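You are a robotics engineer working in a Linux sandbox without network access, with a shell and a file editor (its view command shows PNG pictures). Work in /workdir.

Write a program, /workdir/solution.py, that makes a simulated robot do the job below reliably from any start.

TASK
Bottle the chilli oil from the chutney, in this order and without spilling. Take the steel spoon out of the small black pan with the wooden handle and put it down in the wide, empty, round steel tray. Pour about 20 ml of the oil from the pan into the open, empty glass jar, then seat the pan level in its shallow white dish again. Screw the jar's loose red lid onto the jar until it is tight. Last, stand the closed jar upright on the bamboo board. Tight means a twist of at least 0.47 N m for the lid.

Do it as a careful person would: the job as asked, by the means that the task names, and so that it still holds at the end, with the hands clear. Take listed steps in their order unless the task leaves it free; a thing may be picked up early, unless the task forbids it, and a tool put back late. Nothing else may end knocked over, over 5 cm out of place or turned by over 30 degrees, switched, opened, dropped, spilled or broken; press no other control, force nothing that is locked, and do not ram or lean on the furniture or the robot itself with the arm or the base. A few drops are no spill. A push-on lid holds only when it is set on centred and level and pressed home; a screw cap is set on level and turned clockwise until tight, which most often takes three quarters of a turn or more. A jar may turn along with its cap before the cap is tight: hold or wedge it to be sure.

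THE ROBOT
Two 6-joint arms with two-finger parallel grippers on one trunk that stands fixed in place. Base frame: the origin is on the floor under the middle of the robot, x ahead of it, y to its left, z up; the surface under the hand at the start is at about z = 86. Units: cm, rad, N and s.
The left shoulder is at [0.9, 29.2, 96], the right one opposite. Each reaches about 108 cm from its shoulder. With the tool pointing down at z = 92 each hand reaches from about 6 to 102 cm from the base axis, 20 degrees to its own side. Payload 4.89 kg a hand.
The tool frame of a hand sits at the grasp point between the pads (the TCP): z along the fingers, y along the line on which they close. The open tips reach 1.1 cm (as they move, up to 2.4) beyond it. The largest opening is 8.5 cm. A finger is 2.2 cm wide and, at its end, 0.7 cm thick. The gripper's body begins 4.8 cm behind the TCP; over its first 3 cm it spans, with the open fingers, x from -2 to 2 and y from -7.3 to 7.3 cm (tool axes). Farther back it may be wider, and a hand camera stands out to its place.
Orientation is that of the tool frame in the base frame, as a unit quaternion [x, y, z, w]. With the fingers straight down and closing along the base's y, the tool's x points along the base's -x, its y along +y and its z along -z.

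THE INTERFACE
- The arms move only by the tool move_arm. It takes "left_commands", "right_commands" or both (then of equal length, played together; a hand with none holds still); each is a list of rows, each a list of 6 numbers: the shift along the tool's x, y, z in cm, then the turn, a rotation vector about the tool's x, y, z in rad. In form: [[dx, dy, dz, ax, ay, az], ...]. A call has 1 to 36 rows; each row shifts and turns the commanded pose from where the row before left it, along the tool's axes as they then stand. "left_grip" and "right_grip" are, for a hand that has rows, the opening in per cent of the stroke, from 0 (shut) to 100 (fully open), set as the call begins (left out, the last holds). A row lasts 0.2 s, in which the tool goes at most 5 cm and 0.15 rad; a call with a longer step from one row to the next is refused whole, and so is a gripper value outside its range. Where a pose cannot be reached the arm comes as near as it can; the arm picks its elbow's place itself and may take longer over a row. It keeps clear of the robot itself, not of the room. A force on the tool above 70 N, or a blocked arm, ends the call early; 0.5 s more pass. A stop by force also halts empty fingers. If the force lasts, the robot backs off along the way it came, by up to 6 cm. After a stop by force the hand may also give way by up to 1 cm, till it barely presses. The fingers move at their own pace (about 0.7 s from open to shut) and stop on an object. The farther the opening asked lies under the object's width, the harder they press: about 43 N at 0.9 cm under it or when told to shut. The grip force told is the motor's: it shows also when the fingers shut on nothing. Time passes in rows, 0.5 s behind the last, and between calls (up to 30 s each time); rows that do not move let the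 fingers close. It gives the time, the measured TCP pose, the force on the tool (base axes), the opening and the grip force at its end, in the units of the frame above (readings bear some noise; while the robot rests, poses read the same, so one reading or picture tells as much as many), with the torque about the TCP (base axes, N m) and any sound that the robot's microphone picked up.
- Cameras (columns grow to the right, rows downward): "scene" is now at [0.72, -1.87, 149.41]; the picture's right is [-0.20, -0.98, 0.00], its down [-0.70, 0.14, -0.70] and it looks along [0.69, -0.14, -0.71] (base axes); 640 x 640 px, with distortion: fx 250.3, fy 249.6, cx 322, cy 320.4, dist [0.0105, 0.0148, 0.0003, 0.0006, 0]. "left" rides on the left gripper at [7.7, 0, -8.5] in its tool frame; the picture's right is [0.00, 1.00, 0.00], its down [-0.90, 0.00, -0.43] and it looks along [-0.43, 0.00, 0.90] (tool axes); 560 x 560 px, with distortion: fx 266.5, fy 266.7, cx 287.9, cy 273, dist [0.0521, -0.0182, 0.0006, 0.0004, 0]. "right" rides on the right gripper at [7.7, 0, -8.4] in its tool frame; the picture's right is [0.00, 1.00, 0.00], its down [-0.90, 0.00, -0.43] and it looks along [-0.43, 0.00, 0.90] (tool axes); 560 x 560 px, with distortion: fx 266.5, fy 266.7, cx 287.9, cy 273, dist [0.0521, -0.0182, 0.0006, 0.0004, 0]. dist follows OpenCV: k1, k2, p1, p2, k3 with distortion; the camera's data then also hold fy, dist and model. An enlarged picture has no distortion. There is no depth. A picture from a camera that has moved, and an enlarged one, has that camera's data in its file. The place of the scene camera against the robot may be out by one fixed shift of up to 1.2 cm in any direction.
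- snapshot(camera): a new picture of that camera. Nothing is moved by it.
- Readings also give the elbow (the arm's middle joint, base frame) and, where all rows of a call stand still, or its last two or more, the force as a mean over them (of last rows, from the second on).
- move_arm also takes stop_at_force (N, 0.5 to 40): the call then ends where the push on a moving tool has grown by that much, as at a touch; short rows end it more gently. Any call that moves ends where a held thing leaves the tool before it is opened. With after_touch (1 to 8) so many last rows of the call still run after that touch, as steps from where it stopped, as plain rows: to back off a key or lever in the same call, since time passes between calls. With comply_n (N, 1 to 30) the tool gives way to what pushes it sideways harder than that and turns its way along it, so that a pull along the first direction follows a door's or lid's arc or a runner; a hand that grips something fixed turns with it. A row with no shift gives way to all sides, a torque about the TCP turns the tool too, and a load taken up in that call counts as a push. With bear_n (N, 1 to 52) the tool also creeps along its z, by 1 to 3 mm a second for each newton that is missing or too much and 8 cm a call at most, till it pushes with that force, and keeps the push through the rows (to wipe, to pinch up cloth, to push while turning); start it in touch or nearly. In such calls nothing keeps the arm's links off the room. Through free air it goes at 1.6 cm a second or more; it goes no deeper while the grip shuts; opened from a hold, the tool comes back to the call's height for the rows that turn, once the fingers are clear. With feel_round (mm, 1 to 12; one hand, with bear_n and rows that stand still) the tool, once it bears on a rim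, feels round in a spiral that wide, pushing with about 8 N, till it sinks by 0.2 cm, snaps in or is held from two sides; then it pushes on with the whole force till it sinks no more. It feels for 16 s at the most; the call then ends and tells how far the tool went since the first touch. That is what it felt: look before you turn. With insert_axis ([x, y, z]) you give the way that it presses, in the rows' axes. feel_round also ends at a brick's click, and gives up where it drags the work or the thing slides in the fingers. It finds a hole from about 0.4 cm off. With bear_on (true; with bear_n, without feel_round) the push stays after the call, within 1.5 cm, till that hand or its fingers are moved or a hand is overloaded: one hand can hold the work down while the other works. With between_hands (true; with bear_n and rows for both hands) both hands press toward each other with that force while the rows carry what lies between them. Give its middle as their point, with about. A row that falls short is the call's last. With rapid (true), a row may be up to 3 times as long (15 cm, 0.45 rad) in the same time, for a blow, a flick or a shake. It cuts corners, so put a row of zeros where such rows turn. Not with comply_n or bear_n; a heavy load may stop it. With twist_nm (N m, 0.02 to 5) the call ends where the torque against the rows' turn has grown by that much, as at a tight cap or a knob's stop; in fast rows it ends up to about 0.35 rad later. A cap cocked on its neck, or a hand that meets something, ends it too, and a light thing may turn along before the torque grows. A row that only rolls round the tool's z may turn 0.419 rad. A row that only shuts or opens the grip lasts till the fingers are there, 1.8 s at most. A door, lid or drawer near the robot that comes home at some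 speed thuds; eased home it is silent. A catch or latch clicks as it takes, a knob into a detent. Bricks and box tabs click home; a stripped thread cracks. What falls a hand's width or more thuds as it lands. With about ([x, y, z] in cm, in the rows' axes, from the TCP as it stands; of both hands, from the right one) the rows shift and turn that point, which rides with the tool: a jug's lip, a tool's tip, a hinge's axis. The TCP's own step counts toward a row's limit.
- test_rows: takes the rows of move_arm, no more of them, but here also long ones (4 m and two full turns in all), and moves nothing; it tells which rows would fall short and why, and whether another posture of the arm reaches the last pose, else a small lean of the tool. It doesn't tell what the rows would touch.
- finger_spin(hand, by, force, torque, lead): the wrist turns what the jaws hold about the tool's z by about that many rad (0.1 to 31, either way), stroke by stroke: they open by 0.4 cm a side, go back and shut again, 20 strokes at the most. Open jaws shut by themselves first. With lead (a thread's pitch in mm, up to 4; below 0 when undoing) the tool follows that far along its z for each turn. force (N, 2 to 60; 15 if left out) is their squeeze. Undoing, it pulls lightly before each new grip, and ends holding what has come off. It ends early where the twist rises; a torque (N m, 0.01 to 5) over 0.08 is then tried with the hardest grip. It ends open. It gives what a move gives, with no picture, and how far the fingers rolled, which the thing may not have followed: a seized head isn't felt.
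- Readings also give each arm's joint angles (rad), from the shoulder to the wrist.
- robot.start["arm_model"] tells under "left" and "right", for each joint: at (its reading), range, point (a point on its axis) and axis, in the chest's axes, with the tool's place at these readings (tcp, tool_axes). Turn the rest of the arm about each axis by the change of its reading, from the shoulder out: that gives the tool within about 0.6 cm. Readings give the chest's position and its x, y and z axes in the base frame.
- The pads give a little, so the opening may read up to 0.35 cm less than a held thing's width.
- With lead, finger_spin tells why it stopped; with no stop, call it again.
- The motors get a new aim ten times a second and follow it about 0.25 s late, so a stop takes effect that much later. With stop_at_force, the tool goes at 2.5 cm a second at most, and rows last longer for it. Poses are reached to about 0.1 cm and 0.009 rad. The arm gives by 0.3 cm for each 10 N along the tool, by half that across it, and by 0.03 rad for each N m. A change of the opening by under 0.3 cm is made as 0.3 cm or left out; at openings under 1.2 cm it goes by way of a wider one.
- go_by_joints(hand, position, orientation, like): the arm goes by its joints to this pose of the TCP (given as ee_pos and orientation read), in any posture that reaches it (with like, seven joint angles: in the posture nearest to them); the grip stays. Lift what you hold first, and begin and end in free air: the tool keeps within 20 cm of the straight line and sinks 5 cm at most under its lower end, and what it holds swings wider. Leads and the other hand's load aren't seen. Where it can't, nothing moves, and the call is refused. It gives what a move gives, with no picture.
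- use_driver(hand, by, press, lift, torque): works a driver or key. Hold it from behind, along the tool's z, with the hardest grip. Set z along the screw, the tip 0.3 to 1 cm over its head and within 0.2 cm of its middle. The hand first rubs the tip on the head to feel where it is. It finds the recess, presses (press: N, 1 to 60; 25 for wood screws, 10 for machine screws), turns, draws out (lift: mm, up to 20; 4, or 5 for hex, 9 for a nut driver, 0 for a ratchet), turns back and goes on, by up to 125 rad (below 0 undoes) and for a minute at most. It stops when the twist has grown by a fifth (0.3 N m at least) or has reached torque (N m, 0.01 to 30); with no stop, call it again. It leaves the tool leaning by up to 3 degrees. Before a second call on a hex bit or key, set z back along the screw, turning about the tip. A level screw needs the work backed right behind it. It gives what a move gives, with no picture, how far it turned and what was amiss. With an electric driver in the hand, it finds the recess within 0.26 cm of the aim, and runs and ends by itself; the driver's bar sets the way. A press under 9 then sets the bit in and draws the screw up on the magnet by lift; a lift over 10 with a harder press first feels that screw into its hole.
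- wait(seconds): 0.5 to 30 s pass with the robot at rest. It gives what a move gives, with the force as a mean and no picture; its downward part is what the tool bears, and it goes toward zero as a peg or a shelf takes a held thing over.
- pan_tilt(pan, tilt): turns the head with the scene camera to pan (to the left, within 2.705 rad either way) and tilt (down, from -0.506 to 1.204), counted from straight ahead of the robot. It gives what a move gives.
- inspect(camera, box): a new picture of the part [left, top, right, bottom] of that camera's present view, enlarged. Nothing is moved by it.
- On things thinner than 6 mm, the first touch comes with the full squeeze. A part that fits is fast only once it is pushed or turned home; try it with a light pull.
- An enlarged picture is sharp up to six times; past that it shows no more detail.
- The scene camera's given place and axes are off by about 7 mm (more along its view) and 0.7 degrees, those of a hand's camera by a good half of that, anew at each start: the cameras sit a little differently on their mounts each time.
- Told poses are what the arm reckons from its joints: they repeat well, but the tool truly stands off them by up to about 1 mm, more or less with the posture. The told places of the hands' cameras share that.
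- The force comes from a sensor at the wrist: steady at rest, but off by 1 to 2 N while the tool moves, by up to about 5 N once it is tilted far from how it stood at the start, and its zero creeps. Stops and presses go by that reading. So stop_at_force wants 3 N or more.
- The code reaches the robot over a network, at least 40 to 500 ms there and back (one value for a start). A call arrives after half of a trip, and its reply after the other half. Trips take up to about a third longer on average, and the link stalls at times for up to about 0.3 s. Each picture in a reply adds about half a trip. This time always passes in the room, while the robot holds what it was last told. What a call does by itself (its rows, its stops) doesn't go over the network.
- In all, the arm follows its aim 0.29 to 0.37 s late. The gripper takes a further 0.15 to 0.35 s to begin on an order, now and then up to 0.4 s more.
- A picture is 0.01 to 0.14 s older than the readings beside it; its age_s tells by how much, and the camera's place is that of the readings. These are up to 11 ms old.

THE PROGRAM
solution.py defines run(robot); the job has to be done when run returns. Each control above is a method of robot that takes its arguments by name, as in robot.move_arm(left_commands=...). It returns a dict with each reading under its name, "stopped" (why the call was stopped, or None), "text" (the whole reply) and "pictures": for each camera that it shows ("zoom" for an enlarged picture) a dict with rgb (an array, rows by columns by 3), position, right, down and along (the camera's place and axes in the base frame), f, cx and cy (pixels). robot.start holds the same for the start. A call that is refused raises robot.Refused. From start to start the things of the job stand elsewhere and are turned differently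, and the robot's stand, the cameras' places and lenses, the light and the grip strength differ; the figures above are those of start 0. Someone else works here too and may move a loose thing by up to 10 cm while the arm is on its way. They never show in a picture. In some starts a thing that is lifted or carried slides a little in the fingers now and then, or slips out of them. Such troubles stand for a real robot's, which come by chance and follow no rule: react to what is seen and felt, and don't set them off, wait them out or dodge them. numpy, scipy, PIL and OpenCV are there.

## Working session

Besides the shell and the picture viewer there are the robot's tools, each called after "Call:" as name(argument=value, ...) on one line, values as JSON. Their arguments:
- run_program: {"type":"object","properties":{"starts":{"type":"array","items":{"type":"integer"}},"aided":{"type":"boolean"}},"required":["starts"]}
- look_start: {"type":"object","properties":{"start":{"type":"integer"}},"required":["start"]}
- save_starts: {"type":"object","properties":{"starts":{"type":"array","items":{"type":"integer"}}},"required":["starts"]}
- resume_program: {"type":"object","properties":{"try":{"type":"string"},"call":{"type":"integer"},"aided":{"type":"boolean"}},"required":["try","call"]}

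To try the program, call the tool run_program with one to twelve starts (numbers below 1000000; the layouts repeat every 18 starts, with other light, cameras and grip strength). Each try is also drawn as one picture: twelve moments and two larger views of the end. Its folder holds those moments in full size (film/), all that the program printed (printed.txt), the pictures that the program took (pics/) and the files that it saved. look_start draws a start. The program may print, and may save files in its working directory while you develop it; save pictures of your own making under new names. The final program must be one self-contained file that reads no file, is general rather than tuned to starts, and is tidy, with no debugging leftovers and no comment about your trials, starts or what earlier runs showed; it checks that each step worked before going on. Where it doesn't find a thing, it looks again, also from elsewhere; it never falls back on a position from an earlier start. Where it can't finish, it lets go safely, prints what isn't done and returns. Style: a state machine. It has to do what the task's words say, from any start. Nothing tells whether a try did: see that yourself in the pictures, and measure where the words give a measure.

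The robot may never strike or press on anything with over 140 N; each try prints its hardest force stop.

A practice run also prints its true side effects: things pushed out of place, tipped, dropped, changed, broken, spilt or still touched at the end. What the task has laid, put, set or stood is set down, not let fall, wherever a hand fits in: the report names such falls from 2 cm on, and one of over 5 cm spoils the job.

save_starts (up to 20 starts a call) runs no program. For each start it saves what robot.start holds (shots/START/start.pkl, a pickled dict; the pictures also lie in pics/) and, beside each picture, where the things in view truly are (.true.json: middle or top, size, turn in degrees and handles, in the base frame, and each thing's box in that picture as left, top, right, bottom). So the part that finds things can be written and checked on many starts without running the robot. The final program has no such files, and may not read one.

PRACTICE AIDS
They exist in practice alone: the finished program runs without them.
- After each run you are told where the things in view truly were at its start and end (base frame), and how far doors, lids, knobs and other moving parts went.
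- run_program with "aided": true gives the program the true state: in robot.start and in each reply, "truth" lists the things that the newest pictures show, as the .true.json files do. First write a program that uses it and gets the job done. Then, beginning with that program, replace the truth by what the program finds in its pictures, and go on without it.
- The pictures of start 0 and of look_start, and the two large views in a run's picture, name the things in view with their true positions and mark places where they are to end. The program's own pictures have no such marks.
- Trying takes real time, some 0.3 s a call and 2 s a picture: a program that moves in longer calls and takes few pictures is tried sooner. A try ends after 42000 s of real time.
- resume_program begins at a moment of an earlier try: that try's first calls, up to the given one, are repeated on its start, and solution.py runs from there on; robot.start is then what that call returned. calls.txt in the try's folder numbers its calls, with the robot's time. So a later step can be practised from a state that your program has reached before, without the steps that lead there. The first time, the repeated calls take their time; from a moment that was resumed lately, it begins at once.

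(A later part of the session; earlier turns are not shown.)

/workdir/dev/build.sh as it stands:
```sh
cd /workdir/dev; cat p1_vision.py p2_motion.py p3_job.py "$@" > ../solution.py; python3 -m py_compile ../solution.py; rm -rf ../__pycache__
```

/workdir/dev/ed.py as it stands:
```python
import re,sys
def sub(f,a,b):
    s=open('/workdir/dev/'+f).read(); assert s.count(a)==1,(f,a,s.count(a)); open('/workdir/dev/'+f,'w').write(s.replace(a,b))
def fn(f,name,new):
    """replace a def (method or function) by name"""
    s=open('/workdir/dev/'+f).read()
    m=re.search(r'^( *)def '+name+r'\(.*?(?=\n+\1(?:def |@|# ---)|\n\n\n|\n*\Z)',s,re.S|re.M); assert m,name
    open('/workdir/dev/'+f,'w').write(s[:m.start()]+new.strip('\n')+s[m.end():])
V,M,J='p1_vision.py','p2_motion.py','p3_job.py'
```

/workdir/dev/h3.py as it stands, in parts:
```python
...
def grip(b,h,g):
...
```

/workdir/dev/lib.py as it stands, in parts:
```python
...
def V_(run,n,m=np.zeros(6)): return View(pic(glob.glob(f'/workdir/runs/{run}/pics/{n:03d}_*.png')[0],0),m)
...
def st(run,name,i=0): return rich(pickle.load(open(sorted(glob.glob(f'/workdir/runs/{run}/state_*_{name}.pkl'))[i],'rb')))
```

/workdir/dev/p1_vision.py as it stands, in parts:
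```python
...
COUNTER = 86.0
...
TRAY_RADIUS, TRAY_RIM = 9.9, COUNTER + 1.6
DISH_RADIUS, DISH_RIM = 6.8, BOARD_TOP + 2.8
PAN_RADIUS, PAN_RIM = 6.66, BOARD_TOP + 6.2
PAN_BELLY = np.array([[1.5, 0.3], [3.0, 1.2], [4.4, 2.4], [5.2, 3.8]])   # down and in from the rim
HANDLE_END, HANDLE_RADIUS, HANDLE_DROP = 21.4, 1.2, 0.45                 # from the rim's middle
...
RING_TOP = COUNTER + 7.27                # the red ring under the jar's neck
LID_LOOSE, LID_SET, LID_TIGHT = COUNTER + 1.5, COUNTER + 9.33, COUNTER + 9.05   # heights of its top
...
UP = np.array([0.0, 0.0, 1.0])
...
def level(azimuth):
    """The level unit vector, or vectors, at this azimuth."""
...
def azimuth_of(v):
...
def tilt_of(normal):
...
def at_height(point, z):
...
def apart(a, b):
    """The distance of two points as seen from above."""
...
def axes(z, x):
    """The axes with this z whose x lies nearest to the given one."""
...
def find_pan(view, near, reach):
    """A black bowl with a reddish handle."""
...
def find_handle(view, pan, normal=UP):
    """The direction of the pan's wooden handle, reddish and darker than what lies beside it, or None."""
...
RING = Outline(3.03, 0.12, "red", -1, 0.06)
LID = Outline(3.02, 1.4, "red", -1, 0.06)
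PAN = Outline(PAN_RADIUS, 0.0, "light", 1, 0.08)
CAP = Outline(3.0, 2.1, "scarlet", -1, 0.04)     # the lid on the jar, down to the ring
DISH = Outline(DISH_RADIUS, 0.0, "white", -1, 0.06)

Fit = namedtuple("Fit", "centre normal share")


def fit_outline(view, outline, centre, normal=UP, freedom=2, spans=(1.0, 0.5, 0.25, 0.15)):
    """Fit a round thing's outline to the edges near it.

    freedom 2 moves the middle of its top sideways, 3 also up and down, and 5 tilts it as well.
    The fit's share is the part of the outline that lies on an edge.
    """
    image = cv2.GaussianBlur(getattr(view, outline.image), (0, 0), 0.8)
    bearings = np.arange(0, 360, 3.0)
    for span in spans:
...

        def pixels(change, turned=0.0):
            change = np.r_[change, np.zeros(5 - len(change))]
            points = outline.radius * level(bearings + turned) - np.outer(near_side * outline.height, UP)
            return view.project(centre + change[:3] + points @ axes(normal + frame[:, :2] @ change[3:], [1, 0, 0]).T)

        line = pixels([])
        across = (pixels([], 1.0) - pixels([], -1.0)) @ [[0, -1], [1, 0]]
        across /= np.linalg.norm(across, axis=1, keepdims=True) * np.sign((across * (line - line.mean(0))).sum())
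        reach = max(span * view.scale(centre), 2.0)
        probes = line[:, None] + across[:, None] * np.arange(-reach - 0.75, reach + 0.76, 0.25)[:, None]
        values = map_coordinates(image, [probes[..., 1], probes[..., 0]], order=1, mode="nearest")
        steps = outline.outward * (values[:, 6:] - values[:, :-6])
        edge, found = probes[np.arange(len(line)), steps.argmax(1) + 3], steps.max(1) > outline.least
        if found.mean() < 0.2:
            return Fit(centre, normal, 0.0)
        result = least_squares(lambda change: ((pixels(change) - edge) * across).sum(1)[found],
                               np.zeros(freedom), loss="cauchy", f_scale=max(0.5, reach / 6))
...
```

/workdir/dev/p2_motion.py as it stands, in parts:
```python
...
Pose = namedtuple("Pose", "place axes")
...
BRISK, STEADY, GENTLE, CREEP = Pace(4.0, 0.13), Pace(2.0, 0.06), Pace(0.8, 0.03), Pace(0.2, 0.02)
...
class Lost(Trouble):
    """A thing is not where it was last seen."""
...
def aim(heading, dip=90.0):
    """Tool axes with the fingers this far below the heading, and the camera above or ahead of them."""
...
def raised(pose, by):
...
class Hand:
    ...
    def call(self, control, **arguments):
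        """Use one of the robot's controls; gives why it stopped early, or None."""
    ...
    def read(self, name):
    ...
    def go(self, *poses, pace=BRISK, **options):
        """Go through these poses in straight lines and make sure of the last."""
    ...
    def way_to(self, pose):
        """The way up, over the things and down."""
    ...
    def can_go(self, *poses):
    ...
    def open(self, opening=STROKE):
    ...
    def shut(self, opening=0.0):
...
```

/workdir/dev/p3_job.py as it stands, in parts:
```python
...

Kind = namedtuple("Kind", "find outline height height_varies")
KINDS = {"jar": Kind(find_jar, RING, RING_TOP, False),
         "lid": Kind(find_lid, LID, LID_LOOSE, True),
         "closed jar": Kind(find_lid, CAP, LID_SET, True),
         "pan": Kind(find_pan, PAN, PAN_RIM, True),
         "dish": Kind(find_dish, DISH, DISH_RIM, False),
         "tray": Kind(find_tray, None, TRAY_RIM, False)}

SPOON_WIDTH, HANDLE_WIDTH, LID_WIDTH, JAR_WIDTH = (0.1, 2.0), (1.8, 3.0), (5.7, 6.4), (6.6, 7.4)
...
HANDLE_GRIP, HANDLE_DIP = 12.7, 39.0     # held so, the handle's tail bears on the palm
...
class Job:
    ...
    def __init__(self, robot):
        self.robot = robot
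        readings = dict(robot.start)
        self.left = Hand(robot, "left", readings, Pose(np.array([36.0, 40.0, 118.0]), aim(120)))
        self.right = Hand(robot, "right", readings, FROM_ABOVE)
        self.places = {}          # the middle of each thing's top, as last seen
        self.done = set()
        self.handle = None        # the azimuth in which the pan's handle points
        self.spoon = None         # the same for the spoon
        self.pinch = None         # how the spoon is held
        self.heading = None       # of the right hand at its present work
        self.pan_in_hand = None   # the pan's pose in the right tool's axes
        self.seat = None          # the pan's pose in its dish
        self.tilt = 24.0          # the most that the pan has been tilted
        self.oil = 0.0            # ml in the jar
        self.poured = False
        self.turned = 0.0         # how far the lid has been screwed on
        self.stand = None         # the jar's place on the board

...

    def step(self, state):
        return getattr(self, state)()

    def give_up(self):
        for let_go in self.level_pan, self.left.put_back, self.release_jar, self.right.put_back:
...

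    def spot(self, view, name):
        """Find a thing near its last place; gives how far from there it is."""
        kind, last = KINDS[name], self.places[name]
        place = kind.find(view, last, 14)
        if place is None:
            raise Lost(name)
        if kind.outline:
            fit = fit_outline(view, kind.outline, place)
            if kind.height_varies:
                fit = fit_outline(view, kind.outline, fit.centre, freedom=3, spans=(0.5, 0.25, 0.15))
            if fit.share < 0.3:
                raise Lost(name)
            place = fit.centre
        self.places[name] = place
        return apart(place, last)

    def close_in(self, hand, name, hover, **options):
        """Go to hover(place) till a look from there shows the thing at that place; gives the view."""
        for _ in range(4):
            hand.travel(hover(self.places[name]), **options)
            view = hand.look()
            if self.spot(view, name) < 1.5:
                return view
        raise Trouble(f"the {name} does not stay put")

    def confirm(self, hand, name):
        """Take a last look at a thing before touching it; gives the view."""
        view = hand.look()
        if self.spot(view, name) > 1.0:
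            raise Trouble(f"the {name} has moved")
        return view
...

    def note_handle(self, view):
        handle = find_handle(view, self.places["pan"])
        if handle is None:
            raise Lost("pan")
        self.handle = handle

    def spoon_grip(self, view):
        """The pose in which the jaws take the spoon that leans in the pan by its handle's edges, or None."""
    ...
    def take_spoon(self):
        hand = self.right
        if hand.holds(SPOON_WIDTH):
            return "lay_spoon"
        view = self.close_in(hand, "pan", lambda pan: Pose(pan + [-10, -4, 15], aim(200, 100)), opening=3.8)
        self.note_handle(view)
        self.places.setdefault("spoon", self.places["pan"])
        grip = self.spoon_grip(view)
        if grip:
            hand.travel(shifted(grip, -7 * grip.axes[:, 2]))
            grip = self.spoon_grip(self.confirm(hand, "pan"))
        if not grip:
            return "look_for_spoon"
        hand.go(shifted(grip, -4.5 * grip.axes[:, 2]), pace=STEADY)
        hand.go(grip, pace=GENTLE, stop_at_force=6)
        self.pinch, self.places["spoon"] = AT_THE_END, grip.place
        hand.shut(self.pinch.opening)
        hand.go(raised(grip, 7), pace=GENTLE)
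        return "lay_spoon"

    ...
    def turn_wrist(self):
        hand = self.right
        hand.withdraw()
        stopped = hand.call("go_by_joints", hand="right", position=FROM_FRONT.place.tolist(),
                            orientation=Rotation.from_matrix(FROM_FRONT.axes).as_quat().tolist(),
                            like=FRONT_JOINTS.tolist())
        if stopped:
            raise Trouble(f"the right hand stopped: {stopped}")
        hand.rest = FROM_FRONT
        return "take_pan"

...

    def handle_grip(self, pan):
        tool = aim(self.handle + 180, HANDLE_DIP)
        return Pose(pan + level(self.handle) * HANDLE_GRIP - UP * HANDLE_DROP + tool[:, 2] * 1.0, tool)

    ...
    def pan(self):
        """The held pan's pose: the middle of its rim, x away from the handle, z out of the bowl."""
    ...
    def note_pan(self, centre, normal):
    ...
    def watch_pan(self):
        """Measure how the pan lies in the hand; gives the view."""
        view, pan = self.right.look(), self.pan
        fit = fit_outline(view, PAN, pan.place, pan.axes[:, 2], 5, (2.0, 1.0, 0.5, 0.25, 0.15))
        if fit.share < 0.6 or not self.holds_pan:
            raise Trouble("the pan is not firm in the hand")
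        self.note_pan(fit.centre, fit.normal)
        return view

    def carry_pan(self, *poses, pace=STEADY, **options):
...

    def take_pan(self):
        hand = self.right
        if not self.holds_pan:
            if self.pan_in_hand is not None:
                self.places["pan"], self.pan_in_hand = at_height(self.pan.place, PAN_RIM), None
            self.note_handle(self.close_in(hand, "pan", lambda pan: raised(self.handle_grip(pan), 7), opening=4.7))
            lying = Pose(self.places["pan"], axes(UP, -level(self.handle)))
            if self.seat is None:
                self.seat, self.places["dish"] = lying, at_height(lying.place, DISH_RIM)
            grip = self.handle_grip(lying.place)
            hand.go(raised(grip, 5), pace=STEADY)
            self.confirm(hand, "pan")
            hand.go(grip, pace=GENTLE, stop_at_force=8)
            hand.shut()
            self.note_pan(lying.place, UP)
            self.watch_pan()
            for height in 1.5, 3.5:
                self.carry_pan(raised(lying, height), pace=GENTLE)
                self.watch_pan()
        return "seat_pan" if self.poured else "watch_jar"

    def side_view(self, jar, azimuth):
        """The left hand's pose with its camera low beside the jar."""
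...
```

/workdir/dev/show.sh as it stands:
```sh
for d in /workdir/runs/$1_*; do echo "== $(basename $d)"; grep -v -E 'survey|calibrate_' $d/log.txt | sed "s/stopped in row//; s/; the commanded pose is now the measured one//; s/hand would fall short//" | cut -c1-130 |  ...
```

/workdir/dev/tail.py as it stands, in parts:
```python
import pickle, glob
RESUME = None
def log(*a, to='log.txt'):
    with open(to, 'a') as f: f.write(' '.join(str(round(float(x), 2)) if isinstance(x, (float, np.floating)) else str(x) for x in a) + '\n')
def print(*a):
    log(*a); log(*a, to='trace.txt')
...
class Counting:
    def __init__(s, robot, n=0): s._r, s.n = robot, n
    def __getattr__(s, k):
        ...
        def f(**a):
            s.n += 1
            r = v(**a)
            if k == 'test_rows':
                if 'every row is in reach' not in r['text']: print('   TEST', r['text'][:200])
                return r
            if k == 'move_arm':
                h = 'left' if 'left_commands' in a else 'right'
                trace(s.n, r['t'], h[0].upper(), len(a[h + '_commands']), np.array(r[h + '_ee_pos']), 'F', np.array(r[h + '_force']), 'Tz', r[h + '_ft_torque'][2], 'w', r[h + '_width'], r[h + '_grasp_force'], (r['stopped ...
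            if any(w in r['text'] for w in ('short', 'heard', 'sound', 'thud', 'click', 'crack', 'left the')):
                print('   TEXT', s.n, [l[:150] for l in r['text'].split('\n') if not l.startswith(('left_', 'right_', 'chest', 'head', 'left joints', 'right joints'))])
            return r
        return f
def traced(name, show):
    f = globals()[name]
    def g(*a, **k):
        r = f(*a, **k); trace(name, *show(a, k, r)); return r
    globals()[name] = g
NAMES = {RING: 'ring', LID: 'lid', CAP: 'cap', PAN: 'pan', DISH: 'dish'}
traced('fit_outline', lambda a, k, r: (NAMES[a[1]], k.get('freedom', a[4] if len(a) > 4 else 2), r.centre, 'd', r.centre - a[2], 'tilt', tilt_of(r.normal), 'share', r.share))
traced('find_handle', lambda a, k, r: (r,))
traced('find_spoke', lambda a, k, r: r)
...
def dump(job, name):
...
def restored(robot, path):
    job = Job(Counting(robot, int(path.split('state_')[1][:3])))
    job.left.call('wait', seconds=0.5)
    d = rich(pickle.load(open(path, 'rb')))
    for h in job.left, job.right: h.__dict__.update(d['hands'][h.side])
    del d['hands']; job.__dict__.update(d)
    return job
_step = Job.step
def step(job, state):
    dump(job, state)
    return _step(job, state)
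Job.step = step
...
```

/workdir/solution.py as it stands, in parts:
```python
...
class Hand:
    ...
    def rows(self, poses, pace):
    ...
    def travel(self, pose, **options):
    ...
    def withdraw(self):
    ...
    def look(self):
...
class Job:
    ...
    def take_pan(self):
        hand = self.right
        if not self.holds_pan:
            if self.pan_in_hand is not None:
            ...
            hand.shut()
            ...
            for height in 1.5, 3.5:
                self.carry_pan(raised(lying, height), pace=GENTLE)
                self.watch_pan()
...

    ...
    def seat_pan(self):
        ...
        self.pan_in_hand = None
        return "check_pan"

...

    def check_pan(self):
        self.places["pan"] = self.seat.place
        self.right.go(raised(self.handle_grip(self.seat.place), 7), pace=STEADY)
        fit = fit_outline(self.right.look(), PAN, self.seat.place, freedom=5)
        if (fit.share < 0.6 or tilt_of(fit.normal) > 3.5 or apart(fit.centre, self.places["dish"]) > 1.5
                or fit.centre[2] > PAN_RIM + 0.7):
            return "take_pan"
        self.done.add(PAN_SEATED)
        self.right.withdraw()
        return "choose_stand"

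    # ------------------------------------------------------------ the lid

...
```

View /tmp/m.png

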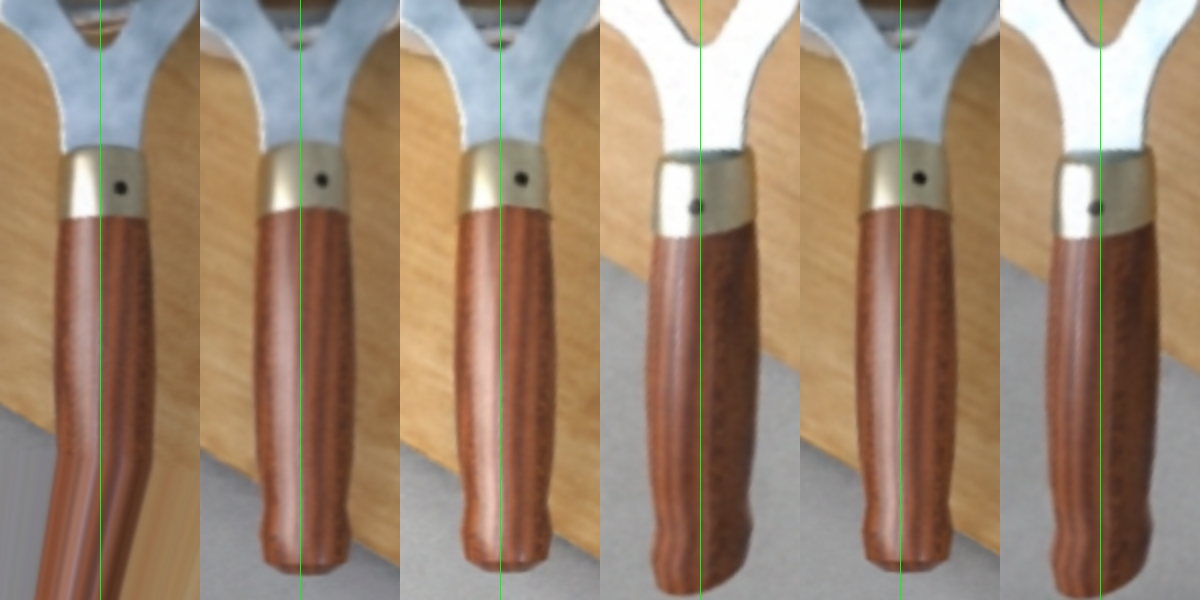

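```bash
cd /workdir/dev; cat > /tmp/e.py <<'EOF'
exec(open('/workdir/dev/ed.py').read())
sub(V,"""        across /= np.linalg.norm(across, axis=1, keepdims=True) * np.sign((across * (line - line.mean(0))).sum())
""","""        across /= np.copysign(np.hypot(*across.T)[:, None] + 1e-9, (across * (line - line.mean(0))).sum())
""")
sub(J,'''Kind = namedtuple("Kind", "find outline height height_varies")
KINDS = {"jar": Kind(find_jar, RING, RING_TOP, False),
         "lid": Kind(find_lid, LID, LID_LOOSE, True),
         "closed jar": Kind(find_lid, CAP, LID_SET, True),
         "pan": Kind(find_pan, PAN, PAN_RIM, True),
         "dish": Kind(find_dish, DISH, DISH_RIM, False),
         "tray": Kind(find_tray, None, TRAY_RIM, False)}
''','''Kind = namedtuple("Kind", "find outline height freedom")
KINDS = {"jar": Kind(find_jar, RING, RING_TOP, 2),
         "lid": Kind(find_lid, LID, LID_LOOSE, 3),
         "closed jar": Kind(find_lid, CAP, LID_SET, 3),
         "pan": Kind(find_pan, PAN, PAN_RIM, 5),
         "dish": Kind(find_dish, DISH, DISH_RIM, 2),
         "tray": Kind(find_tray, None, TRAY_RIM, 2)}
''')
sub(J,'''        self.handle = None        # the azimuth in which the pan's handle points
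        self.spoon = None         # the same for the spoon
''','''        self.pan_axes = None      # as last seen: x away from the handle, z out of the bowl
        self.spoon = None         # the azimuth in which the spoon's handle points
''')
sub(J,'''    def step(self, state):
        return getattr(self, state)()
''','''    def step(self, state):
        self.left.call("wait", seconds=1.0)       # a state begins with what the jaws hold once all is at rest
        return getattr(self, state)()
''')
fn(J,'spot','''
    def spot(self, view, name):
        """Find a thing near its last place; gives how far from there it is."""
        kind, last = KINDS[name], self.places[name]
        place = kind.find(view, last, 14)
        if place is None:
            raise Lost(name)
        if kind.outline:
            fit = fit_outline(view, kind.outline, place)
            if kind.freedom > 2:
                fit = fit_outline(view, kind.outline, fit.centre, UP, kind.freedom, WIDE if kind.freedom > 3 else NARROW)
            if fit.share < 0.3:
                raise Lost(name)
            if name == "pan":
                self.note_handle(view, fit)
            place = fit.centre
        self.places[name] = place
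        return apart(place, last)

    def note_handle(self, view, rim):
        handle = find_handle(view, rim.centre, rim.normal)
        if handle is None:
            raise Lost("pan")
        self.pan_axes = axes(rim.normal, -handle)

    @property
    def handle(self):
        """The azimuth in which the pan's handle points."""
        return azimuth_of(-self.pan_axes[:, 0])
''')
sub(J,'''    def note_handle(self, view):
        handle = find_handle(view, self.places["pan"])
        if handle is None:
            raise Lost("pan")
        self.handle = handle

''','')
sub(J,'''        self.note_handle(view)
        self.places.setdefault''','''        self.places.setdefault''')
fn(J,'handle_grip','''
    def handle_grip(self, pan, up=0.0, back=0.0):
        """The right hand's pose on the handle of the pan that lies there, or this far up and back from it."""
        tool = self.pan_axes @ aim(0, HANDLE_DIP)
        return Pose(pan - self.pan_axes @ [HANDLE_GRIP + back, 0, HANDLE_DROP - up] + tool[:, 2], tool)

    def handle_view(self, pan):
        """A pose from which no finger hides the handle, as far back as the arm goes."""
        poses = [self.handle_grip(pan, 10, back) for back in (10, 5, 0)]
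        return next((pose for pose in poses if self.right.can_go(*self.right.way_to(pose))), poses[-1])
''')
fn(J,'take_pan','''
    def take_pan(self):
        hand = self.right
        if not self.holds_pan:
            if self.pan_in_hand is not None:
                self.places["pan"], self.pan_axes = at_height(self.pan.place, PAN_FALLEN), axes(UP, self.pan.axes[:, 0])
                self.pan_in_hand = None
            self.close_in(hand, "pan", self.handle_view, opening=4.7)
            hand.go(self.handle_grip(self.places["pan"], 5), pace=STEADY)
            self.confirm(hand, "pan")
            lying = Pose(self.places["pan"], axes(UP, -level(self.handle)))
            if self.seat is None:
                self.seat, self.places["dish"] = lying, at_height(lying.place, DISH_RIM)
            hand.go(self.handle_grip(lying.place, 3.5), self.handle_grip(lying.place), pace=GENTLE, stop_at_force=8)
            hand.shut()
            self.note_pan(lying.place, self.pan_axes[:, 2])
            self.watch_pan()
            for height in 1.5, 3.5:
                self.carry_pan(raised(self.pan, height - 1.0), pace=GENTLE)
                self.watch_pan()
        return "seat_pan" if self.poured else "watch_jar"
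''')
sub(J,'''fit = fit_outline(view, PAN, pan.place, pan.axes[:, 2], 5, (2.0, 1.0, 0.5, 0.25, 0.15))''','''fit = fit_outline(view, PAN, pan.place, pan.axes[:, 2], 5, WIDE)''')
sub(V,'''Fit = namedtuple("Fit", "centre normal share")
''','''Fit = namedtuple("Fit", "centre normal share")
WIDE = (2.0, 1.0, 0.5, 0.25, 0.15)               # how far off an edge is sought, round by round
USUAL, NARROW = WIDE[1:], WIDE[2:]
''')
sub(V,"freedom=2, spans=(1.0, 0.5, 0.25, 0.15)):","freedom=2, spans=USUAL):")
sub(V,"PAN_BELLY =","PAN_FALLEN = COUNTER + 6.5               # between its rim's heights on the counter and on the board\nPAN_BELLY =")
sub('tail.py',"traced('find_handle', lambda a, k, r: (r,))","traced('find_handle', lambda a, k, r: (r is not None and azimuth_of(r) % 360,))")
EOF
python3 /tmp/e.py; grep -n "handle" p3_job.py; cat > t6.py <<'EOF'
exec(open('lib.py').read())
for run in '014_start2','015_start5','015_start7','014_start6','014_start1','015_start0':
  d=st(run,'take_spoon'); m=d['hands']['right']['mount']
  ns=[int(f[-13:-10]) for f in sorted(glob.glob(f'/workdir/runs/{run}/pics/*_right.png'))]
  for n in [n for n in ns if 48<n<62][:2]:
    v=V_(run,n,m)
    c=find_pan(v,d['places']['pan'],14)
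    if c is None: continue
    c=fit_outline(v,PAN,c).centre; f3=fit_outline(v,PAN,c,freedom=3,spans=NARROW); f5=fit_outline(v,PAN,c,freedom=5,spans=WIDE)
    h=find_handle(v,f5.centre,f5.normal); print(run,n,f3.centre,f5.centre,round(tilt_of(f5.normal),1),round(f3.share,2),round(f5.share,2),h is not None and round(azimuth_of(h)%360,1))
EOF
python3 t6.py
```

```text
18:HANDLE_GRIP, HANDLE_DIP = 12.7, 39.0     # held so, the handle's tail bears on the palm
43:        self.pan_axes = None      # as last seen: x away from the handle, z out of the bowl
44:        self.spoon = None         # the azimuth in which the spoon's handle points
117:                self.note_handle(view, fit)
122:    def note_handle(self, view, rim):
123:        handle = find_handle(view, rim.centre, rim.normal)
124:        if handle is None:
126:        self.pan_axes = axes(rim.normal, -handle)
129:    def handle(self):
130:        """The azimuth in which the pan's handle points."""
150:        """How far these points are from the seated pan and its handle, seen from above."""
152:        along = np.clip(off @ level(self.handle), 0, HANDLE_END)
154:                          np.linalg.norm(off - along[..., None] * level(self.handle), axis=-1) - HANDLE_RADIUS)
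188:        """The pose in which the jaws take the spoon that leans in the pan by its handle's edges, or None."""
190:        azimuths = self.handle + np.arange(25, 335, 1.0)
299:    def handle_grip(self, pan, up=0.0, back=0.0):
300:        """The right hand's pose on the handle of the pan that lies there, or this far up and back from it."""
304:    def handle_view(self, pan):
305:        """A pose from which no finger hides the handle, as far back as the arm goes."""
306:        poses = [self.handle_grip(pan, 10, back) for back in (10, 5, 0)]
315:        """The held pan's pose: the middle of its rim, x away from the handle, z out of the bowl."""
356:            self.close_in(hand, "pan", self.handle_view, opening=4.7)
357:            hand.go(self.handle_grip(self.places["pan"], 5), pace=STEADY)
359:            lying = Pose(self.places["pan"], axes(UP, -level(self.handle)))
362:            hand.go(self.handle_grip(lying.place, 3.5), self.handle_grip(lying.place), pace=GENTLE, stop_at_force=8)
476:        self.right.go(raised(self.handle_grip(self.seat.place), 7), pace=STEADY)
014_start2 54 [82.38 -0.17 94.24] [82.38 -0.18 94.25] 0.4 0.94 0.94 207.3
014_start2 57 [82.34 -0.2  94.13] [82.33 -0.21 94.15] 0.6 0.82 0.82 207.3
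015_start5 52 [82.28 -0.08 94.21] [82.26 -0.08 94.25] 0.3 0.8 0.79 206.7
015_start5 57 [82.59 -0.08 94.25] [82.59 -0.09 94.26] 0.1 0.98 0.98 206.7
015_start7 51 [77.17 -0.08 94.16] [77.14 -0.09 94.2 ] 0.2 0.83 0.83 206.5
015_start7 56 [77.41 -0.06 94.15] [77.41 -0.07 94.19] 0.4 0.98 0.98 206.5
014_start6 54 [87.42  4.84 94.08] [87.38  4.81 94.15] 0.5 0.84 0.84 206.8
014_start6 57 [87.41  4.83 94.05] [87.37  4.81 94.11] 0.5 0.76 0.77 206.8
014_start1 51 [87.34  4.84 94.14] [87.33  4.83 94.16] 0.2 0.81 0.81 207.5
014_start1 55 [87.54  4.75 94.13] [87.53  4.74 94.16] 0.4 0.98 0.98 210.0
015_start0 51 [82.38 -0.01 94.07] [82.35 -0.03 94.12] 0.4 0.81 0.81 206.5
015_start0 56 [82.64 -0.04 94.17] [82.64 -0.04 94.17] 0.1 0.98 0.98 206.5
```

```bash
cd /workdir/dev; cat > /tmp/e.py <<'EOF'
exec(open('/workdir/dev/ed.py').read())
sub(J,"self.carry_pan(raised(self.pan, height - 1.0), pace=GENTLE)","self.carry_pan(raised(lying, height), pace=GENTLE)")
fn(J,'check_pan','''
    def check_pan(self):
        self.places["pan"], self.pan_axes = self.seat
        self.right.travel(self.handle_grip(self.seat.place, 9), pace=STEADY)
        self.spot(self.right.look(), "pan")
        rim = self.places["pan"]
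        if tilt_of(self.pan_axes[:, 2]) > 3.5 or apart(rim, self.places["dish"]) > 1.5 or rim[2] > PAN_RIM + 0.7:
            return "take_pan"
        self.done.add(PAN_SEATED)
        self.right.withdraw()
        return "choose_stand"
''')
sub('tail.py',"RESUME = None\n","RESUME = None\nDROPS = []\nSTOP = None\n")
sub('tail.py',"""            s.n += 1
            r = v(**a)
""","""            if k == 'move_arm':
                h = 'left' if 'left_commands' in a else 'right'
                s.grip[h] = a.get(h + '_grip', s.grip[h]); s.moves += 1
                for d in DROPS:
                    if d[:2] == (s.state, s.moves):
                        DROPS.remove(d); rows = a[h + '_commands']; i = max(1, int(len(rows) * d[2])); s.n += 3
                        r = v(**{**a, h + '_commands': rows[:i]}); print('   DROP at', np.array(r[h + '_ee_pos']))
                        v(**{h + '_commands': [[0.0] * 6] * 2, h + '_grip': min(100, (r[h + '_width'] + d[3]) / 0.085)})
                        r = dict(v(**{h + '_commands': [[0.0] * 6], h + '_grip': s.grip[h]})); r['stopped'] = 'dropped on purpose'
                        return r
            s.n += 1
            r = v(**a)
""")
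sub('tail.py',"s._r, s.n = robot, n","s._r, s.n, s.grip, s.moves, s.state = robot, n, {'left': 0, 'right': 0}, 0, None")
sub('tail.py',"""    dump(job, state)
""","""    dump(job, state); job.robot.state, job.robot.moves = state, 0
    if state == STOP: return 'end'
""")
sub('tail.py',"    del d['hands']; job.__dict__.update(d)\n","    del d['hands']; d.pop('handle', 0); job.__dict__.update(d)\n")
EOF
python3 /tmp/e.py; cat > cfg.sh <<'EOF'
# cfg.sh "python lines" : build with tail and extra settings
cd /workdir/dev; printf '\n%s\n' "$1" > /tmp/cfg.py; sh build.sh tail.py /tmp/cfg.py
EOF
for d in /workdir/runs/014_*; do stat -c '%y %n' $d/solution.py $d/film.png | cut -c12-19,36-; done; nproc; sh cfg.sh ""
```

```text
21:19:47 /workdir/runs/014_start0/solution.py
00:00:00 /workdir/runs/014_start0/film.png
21:19:47 /workdir/runs/014_start1/solution.py
00:00:00 /workdir/runs/014_start1/film.png
21:20:04 /workdir/runs/014_start2/solution.py
00:00:00 /workdir/runs/014_start2/film.png
21:19:47 /workdir/runs/014_start5/solution.py
00:00:00 /workdir/runs/014_start5/film.png
21:19:46 /workdir/runs/014_start6/solution.py
00:00:00 /workdir/runs/014_start6/film.png
21:20:03 /workdir/runs/014_start7/solution.py
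00:00:00 /workdir/runs/014_start7/film.png
2
```

Call:
run_program(starts=[3,4,8,10])

```text
start 3: the program ran to its end; ended at 116 s after 76 calls; force stops 0; side effects: none; picture: runs/016_start3/film.png
truly, at the start (base frame, cm): steel spoon middle [82.7, -10.0, 93.0], turned -84.0 degrees; spice tin lid middle [46.2, -32.8, 86.8], turned 164.0 degrees; tempering pan middle [76.2, -6.9, 91.7], turned -90.0 degrees; chutney jar middle [49.6, -2.9, 90.4], turned 134.0 degrees; dish top [82.4, -4.6, 88.6], turned -90.0 degrees; bamboo board middle [81.3, -1.5, 86.9], turned -94.0 degrees; lid middle [52.0, 17.0, 86.7], turned -90.0 degrees
truly, at the end (base frame, cm): steel spoon middle [82.8, -9.7, 92.8], turned -83.0 degrees; spice tin lid middle [46.2, -32.8, 86.8], turned 164.0 degrees; tempering pan middle [76.2, -6.9, 91.7], turned -90.0 degrees; chutney jar middle [49.6, -2.9, 90.4], turned 134.0 degrees; bamboo board middle [81.3, -1.5, 86.9], turned -94.0 degrees; lid middle [52.0, 17.0, 86.7], turned -90.0 degrees; rock salt cup middle [70.3, -46.5, 88.2], turned -90.0 degrees; turmeric cup middle [74.2, -41.1, 88.2], turned -90.0 degrees

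start 4: the program ran to its end; ended at 380 s after 285 calls; force stops 0; side effects: none; picture: runs/016_start4/film.png
truly, at the start (base frame, cm): steel spoon middle [82.7, -5.1, 93.0], turned -84.0 degrees; spice tin lid middle [53.0, -35.3, 86.8], turned 93.0 degrees; tempering pan middle [76.2, -1.9, 91.7], turned -90.0 degrees; chutney jar middle [39.3, 4.6, 90.4], turned -72.0 degrees; dish top [82.4, 0.3, 88.6], turned -90.0 degrees; bamboo board middle [81.3, 3.5, 86.9], turned -94.0 degrees; lid middle [52.0, 22.0, 86.7], turned -90.0 degrees
truly, at the end (base frame, cm): steel spoon middle [52.9, -35.1, 87.1], turned -87.0 degrees; spice tin lid middle [52.9, -34.8, 86.8], turned 93.0 degrees; tempering pan middle [76.3, -1.7, 91.7], turned -90.0 degrees; chutney jar middle [74.4, 19.2, 92.2], turned -74.0 degrees; dish top [82.4, 0.3, 88.6], turned -90.0 degrees; bamboo board middle [81.3, 3.5, 86.9], turned -94.0 degrees; rock salt cup middle [70.3, -41.5, 88.2], turned -90.0 degrees; turmeric cup middle [74.2, -36.1, 88.2], turned -90.0 degrees; round spice tin middle [76.0, -41.5, 88.6], turned -90.0 degrees; split gram cup middle [74.2, -46.9, 88.2], turned -90.0 degrees; chilli flakes cup middle [80.6, -38.2, 88.2], turned -90.0 degrees; cumin seeds cup middle [80.6, -44.9, 88.2], turned -90.0 degrees; garlic clove middle [68.2, 39.2, 87.0], turned -142.0 degrees
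truly, parts that move: small burner knob turns from 0 (shut) to 160 (open) degrees: 0 at the start, 0 to 0 on the way, 0 at the end; right counter cupboard door turns from 0 (shut) to 94 (open) degrees: 0 at the start, 0 to 0 on the way, 0 at the end; top left counter drawer slides from 0 (shut) to 705 (open) mm: 0 at the start, 0 to 0 on the way, 0 at the end; left counter cupboard door turns from 0 (shut) to 94 (open) degrees: 0 at the start, 0 to 0 on the way, 0 at the end

start 8: the program ran to its end; ended at 393 s after 296 calls; force stops 0; side effects: none; picture: runs/016_start8/film.png
truly, at the start (base frame, cm): steel spoon middle [82.7, -5.0, 93.0], turned -84.0 degrees; spice tin lid middle [48.7, -27.9, 86.8], turned -79.0 degrees; tempering pan middle [76.2, -1.9, 91.7], turned -90.0 degrees; chutney jar middle [48.7, -9.3, 90.4], turned 92.0 degrees; dish top [82.4, 0.4, 88.6], turned -90.0 degrees; bamboo board middle [81.3, 3.5, 86.9], turned -94.0 degrees; lid middle [52.0, 22.0, 86.7], turned -90.0 degrees
truly, at the end (base frame, cm): steel spoon middle [48.5, -28.2, 87.1], turned -80.0 degrees; spice tin lid middle [48.6, -27.5, 86.8], turned -79.0 degrees; tempering pan middle [76.3, -1.6, 91.7], turned -92.0 degrees; chutney jar middle [74.2, 19.4, 92.2], turned 80.0 degrees; dish top [82.4, 0.4, 88.6], turned -90.0 degrees; bamboo board middle [81.3, 3.5, 86.9], turned -94.0 degrees; rock salt cup middle [70.3, -41.5, 88.2], turned -90.0 degrees; turmeric cup middle [74.2, -36.1, 88.2], turned -90.0 degrees; round spice tin middle [76.0, -41.5, 88.6], turned -90.0 degrees; split gram cup middle [74.2, -46.9, 88.2], turned -90.0 degrees; chilli flakes cup middle [80.6, -38.1, 88.2], turned -90.0 degrees; cumin seeds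 cup middle [80.6, -44.9, 88.2], turned -90.0 degrees; garlic clove middle [68.2, 39.2, 87.0], turned -142.0 degrees
truly, parts that move: small burner knob turns from 0 (shut) to 160 (open) degrees: 0 at the start, 0 to 0 on the way, 0 at the end; right counter cupboard door turns from 0 (shut) to 94 (open) degrees: 0 at the start, 0 to 0 on the way, 0 at the end; left counter cupboard door turns from 0 (shut) to 94 (open) degrees: 0 at the start, 0 to 0 on the way, 0 at the end; top left counter drawer slides from 0 (shut) to 705 (open) mm: 0 at the start, 0 to 0 on the way, 0 at the end

start 10: the program ran to its end; ended at 447 s after 284 calls; force stops 0; side effects: none; picture: runs/016_start10/film.png
truly, at the start (base frame, cm): steel spoon middle [82.7, -5.0, 93.0], turned -84.0 degrees; spice tin lid middle [49.9, -39.0, 86.8], turned -23.0 degrees; tempering pan middle [76.2, -1.9, 91.7], turned -90.0 degrees; chutney jar middle [53.4, -2.9, 90.4], turned -28.0 degrees; dish top [82.4, 0.4, 88.6], turned -90.0 degrees; bamboo board middle [81.3, 3.5, 86.9], turned -94.0 degrees; lid middle [52.0, 22.0, 86.7], turned -90.0 degrees; garlic clove middle [68.2, 39.2, 87.0], turned -142.0 degrees; garlic clove middle [71.4, 37.3, 87.0], turned -90.0 degrees; garlic clove middle [68.8, 42.9, 87.0], turned 126.0 degrees; small steel plate middle [71.0, 40.5, 86.8], turned -90.0 degrees; garlic clove middle [74.0, 39.9, 87.0], turned 2.0 degrees; garlic clove middle [72.5, 43.1, 87.0], turned 94.0 degrees
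truly, at the end (base frame, cm): steel spoon middle [49.8, -38.5, 87.1], turned -83.0 degrees; spice tin lid middle [49.8, -38.5, 86.8], turned -22.0 degrees; tempering pan middle [76.3, -1.8, 91.7], turned -91.0 degrees; chutney jar middle [74.2, 19.2, 92.2], turned -30.0 degrees; dish top [82.4, 0.4, 88.6], turned -90.0 degrees; bamboo board middle [81.3, 3.5, 86.9], turned -94.0 degrees; rock salt cup middle [70.3, -41.5, 88.2], turned -90.0 degrees; turmeric cup middle [74.2, -36.1, 88.2], turned -90.0 degrees; round spice tin middle [76.0, -41.5, 88.6], turned -90.0 degrees; split gram cup middle [74.2, -46.9, 88.2], turned -90.0 degrees; chilli flakes cup middle [80.6, -38.1, 88.2], turned -90.0 degrees; cumin seeds cup middle [80.6, -44.9, 88.2], turned -90.0 degrees
truly, parts that move: small burner knob turns from 0 (shut) to 160 (open) degrees: 0 at the start, 0 to 0 on the way, 0 at the end; right counter cupboard door turns from 0 (shut) to 94 (open) degrees: 0 at the start, 0 to 0 on the way, 0 at the end; top left counter drawer slides from 0 (shut) to 705 (open) mm: 0 at the start, 0 to 0 on the way, 0 at the end; left counter cupboard door turns from 0 (shut) to 94 (open) degrees: 0 at the start, 0 to 0 on the way, 0 at the end
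```

```bash
cd /workdir/dev; sh show.sh 016 2500; grep -A70 ' take_spoon' /workdir/runs/016_start3/trace.txt | cut -c1-180 | head -75
```

```text
== 016_start10
 64 take_spoon| TEXT 59 ['t: 86.7', ' 8 (right hand): the held thing left the tool']| the right hand stopped: 8 (right hand): the held thing left the tool| 87 take_spoon| 109 lay_spoon| the tray has moved| 119 lay_spoon| 134 turn_wrist| 145 take_pan| 164 watch_jar| 177 pour| 20 ml of oil are in the jar| 250 seat_pan| 265 check_pan| 273 choose_stand| 279 take_lid| 295 set_lid| the lid did not slip over the jar's neck| 308 set_lid| 322 check_lid| 326 hold_jar| 344 screw_lid| 403 tighten_lid| the lid took 0.72 N m after 262 degrees| 419 stand_jar| 438 check_jar|The job is done.|
== 016_start3
 68 take_spoon| 89 lay_spoon| TEST right : row 2, 3 (row 2: joint 3 at its end (1 is at the shoulder); short by 52.8 cm and 0.419 rad; no clear posture reach| the right hand cannot reach there| 91 lay_spoon| TEST right : row 2, 3 (row 2: joint 3 at its end (1 is at the shoulder); short by 52.8 cm and 0.419 rad; no clear posture reach| the right hand cannot reach there| 93 lay_spoon| TEST right : row 2, 3 (row 2: joint 3 at its end (1 is at the shoulder); short by 52.8 cm and 0.419 rad; no clear posture reach| the right hand cannot reach there| 95 lay_spoon| TEST right : row 2, 3 (row 2: joint 3 at its end (1 is at the shoulder); short by 52.8 cm and 0.419 rad; no clear posture reach| the right hand cannot reach there| 97 lay_spoon| TEST right : row 2, 3 (row 2: joint 3 at its end (1 is at the shoulder); short by 52.8 cm and 0.419 rad; no clear posture reach| the right hand cannot reach there| 100 lay_spoon| TEST right : row 2, 3 (row 2: joint 3 at its end (1 is at the shoulder); short by 52.8 cm and 0.419 rad; no clear posture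 reach| the right hand cannot reach there|Not done: spoon in the tray; about 20 ml of oil in the jar; pan level in its dish; lid tight; jar on the board|
== 016_start4
 53 take_spoon| 71 lay_spoon| the tray has moved| 80 lay_spoon| 93 turn_wrist| 103 take_pan| 118 watch_jar| 128 pour| 16 ml of oil are in the jar| 187 pour| 20 ml of oil are in the jar| 209 seat_pan| 223 check_pan| 230 choose_stand| 235 take_lid| 248 set_lid| the lid did not slip over the jar's neck| 258 set_lid| 269 check_lid| 273 hold_jar| 289 screw_lid| 341 tighten_lid| the lid took 0.73 N m after 262 degrees| 354 stand_jar| 372 check_jar|The job is done.|
== 016_start8
 55 take_spoon| 74 lay_spoon| the tray has moved| 83 lay_spoon| 96 turn_wrist| 106 take_pan| 120 watch_jar| 132 pour| 19 ml of oil are in the jar| 194 seat_pan| 208 check_pan| 215 choose_stand| 220 take_lid| 233 set_lid| 248 check_lid| 251 hold_jar| 267 screw_lid| 320 tighten_lid| the lid took 0.71 N m after 260 degrees| 334 stand_jar| TEXT 256 ['t: 344.9', ' 7 (left hand): the held thing left the tool']| the left hand stopped: 7 (left hand): the held thing left the tool| 345 stand_jar| 346 check_jar| 361 stand_jar| 362 check_jar| 375 stand_jar| 386 check_jar|The job is done.|
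   68 s  take_spoon
       places {'pan': [82.2, -4.5, 94.0], 'jar': [49.3, -2.4, 93.3], 'lid': [51.8, 17.8, 87.5], 'tray': [107.0, 51.0, 87.6]} tilt 24.0
       46 73.3 R 8 [ 72.25  -8.5  108.95] F [0.2 0.5 0. ] Tz -0.01 w 3.84 0.1 
       fit_outline pan 2 [82.41 -4.92 94.  ] d [0.16 0.08 0.  ] tilt 0.0 share 0.78
       fit_outline pan 5 [82.32 -4.96 94.13] d [-0.09 -0.03  0.13] tilt 0.3 share 0.79
       find_handle 206.75
       find_spoke -83.25 -0.2 1.51
       50 79.1 R 17 [ 83.66 -18.65 103.19] F [1.  0.2 0.3] Tz 0.1 w 3.84 0.1 
       fit_outline pan 2 [82.51 -4.92 94.13] d [-0.05 -0.22  0.  ] tilt 0.0 share 0.97
       fit_outline pan 5 [82.51 -4.91 94.13] d [-0.01  0.01 -0.01] tilt 0.17 share 0.97
       find_handle 206.75
       find_spoke -83.25 -0.4 2.65
       53 81.7 R 2 [ 83.57 -17.24 101.02] F [0.7 0.1 0.4] Tz 0.1 w 3.84 0.1 
       54 84.5 R 6 [ 83.29 -14.93  97.26] F [0.8 0.2 0.7] Tz 0.1 w 3.84 0.2 
       55 86.1 R 1 [ 83.29 -14.93  97.28] F [0.8 0.3 0.6] Tz 0.1 w 1.56 21.6 
       56 89.0 R 9 [ 83.27 -14.88 104.22] F [0.8 0.2 0. ] Tz 0.07 w 1.56 21.4 
   89 s  lay_spoon
       places {'pan': [82.5, -4.9, 94.1], 'jar': [49.3, -2.4, 93.3], 'lid': [51.8, 17.8, 87.5], 'tray': [107.0, 51.0, 87.6], 'spoon': [83.3, -14.9, 97.2]} tilt 24.0
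   TEST right hand would fall short: row 2, 3 (row 2: joint 3 at its end (1 is at the shoulder); short by 52.8 cm and 0.419 rad; no clear posture reaches the last pose from here)
         the right hand cannot reach there
   91 s  lay_spoon
       places {'pan': [82.5, -4.9, 94.1], 'jar': [49.3, -2.4, 93.3], 'lid': [51.8, 17.8, 87.5], 'tray': [107.0, 51.0, 87.6], 'spoon': [83.3, -14.9, 97.2]} tilt 24.0
   TEST right hand would fall short: row 2, 3 (row 2: joint 3 at its end (1 is at the shoulder); short by 52.8 cm and 0.419 rad; no clear posture reaches the last pose from here)
         the right hand cannot reach there
   93 s  lay_spoon
       places {'pan': [82.5, -4.9, 94.1], 'jar': [49.3, -2.4, 93.3], 'lid': [51.8, 17.8, 87.5], 'tray': [107.0, 51.0, 87.6], 'spoon': [83.3, -14.9, 97.2]} tilt 24.0
   TEST right hand would fall short: row 2, 3 (row 2: joint 3 at its end (1 is at the shoulder); short by 52.8 cm and 0.419 rad; no clear posture reaches the last pose from here)
         the right hand cannot reach there
   95 s  lay_spoon
       places {'pan': [82.5, -4.9, 94.1], 'jar': [49.3, -2.4, 93.3], 'lid': [51.8, 17.8, 87.5], 'tray': [107.0, 51.0, 87.6], 'spoon': [83.3, -14.9, 97.2]} tilt 24.0
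   TEST right hand would fall short: row 2, 3 (row 2: joint 3 at its end (1 is at the shoulder); short by 52.8 cm and 0.419 rad; no clear posture reaches the last pose from here)
         the right hand cannot reach there
   97 s  lay_spoon
       places {'pan': [82.5, -4.9, 94.1], 'jar': [49.3, -2.4, 93.3], 'lid': [51.8, 17.8, 87.5], 'tray': [107.0, 51.0, 87.6], 'spoon': [83.3, -14.9, 97.2]} tilt 24.0
   TEST right hand would fall short: row 2, 3 (row 2: joint 3 at its end (1 is at the shoulder); short by 52.8 cm and 0.419 rad; no clear posture reaches the last pose from here)
         the right hand cannot reach there
  100 s  lay_spoon
       places {'pan': [82.5, -4.9, 94.1], 'jar': [49.3, -2.4, 93.3], 'lid': [51.8, 17.8, 87.5], 'tray': [107.0, 51.0, 87.6], 'spoon': [83.3, -14.9, 97.2]} tilt 24.0
   TEST right hand would fall short: row 2, 3 (row 2: joint 3 at its end (1 is at the shoulder); short by 52.8 cm and 0.419 rad; no clear posture reaches the last pose from here)
         the right hand cannot reach there
       70 103.6 L 1 [ 36.07  39.96 118.  ] F [-0.3  0.1  0.2] Tz 0.0 w 8.51 0.0 
       72 106.0 R 5 [ 83.38 -14.87  98.76] F [1.3 0.  0.1] Tz 0.13 w 1.56 21.2 
       73 109.3 R 11 [ 83.33 -14.85  96.83] F [1.4 0.4 1.9] Tz 0.1 w 1.56 21.2 
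       74 110.9 R 1 [ 83.33 -14.85  96.82] F [1.2 0.  0.7] Tz 0.13 w 3.53 0.0 
       76 115.8 R 18 [ 45.09 -32.08 118.08] F [ 0.3 -0.2 -0.2] Tz -0.01 w 3.53 0.1 
Not done: spoon in the tray; about 20 ml of oil in the jar; pan level in its dish; lid tight; jar on the board
```

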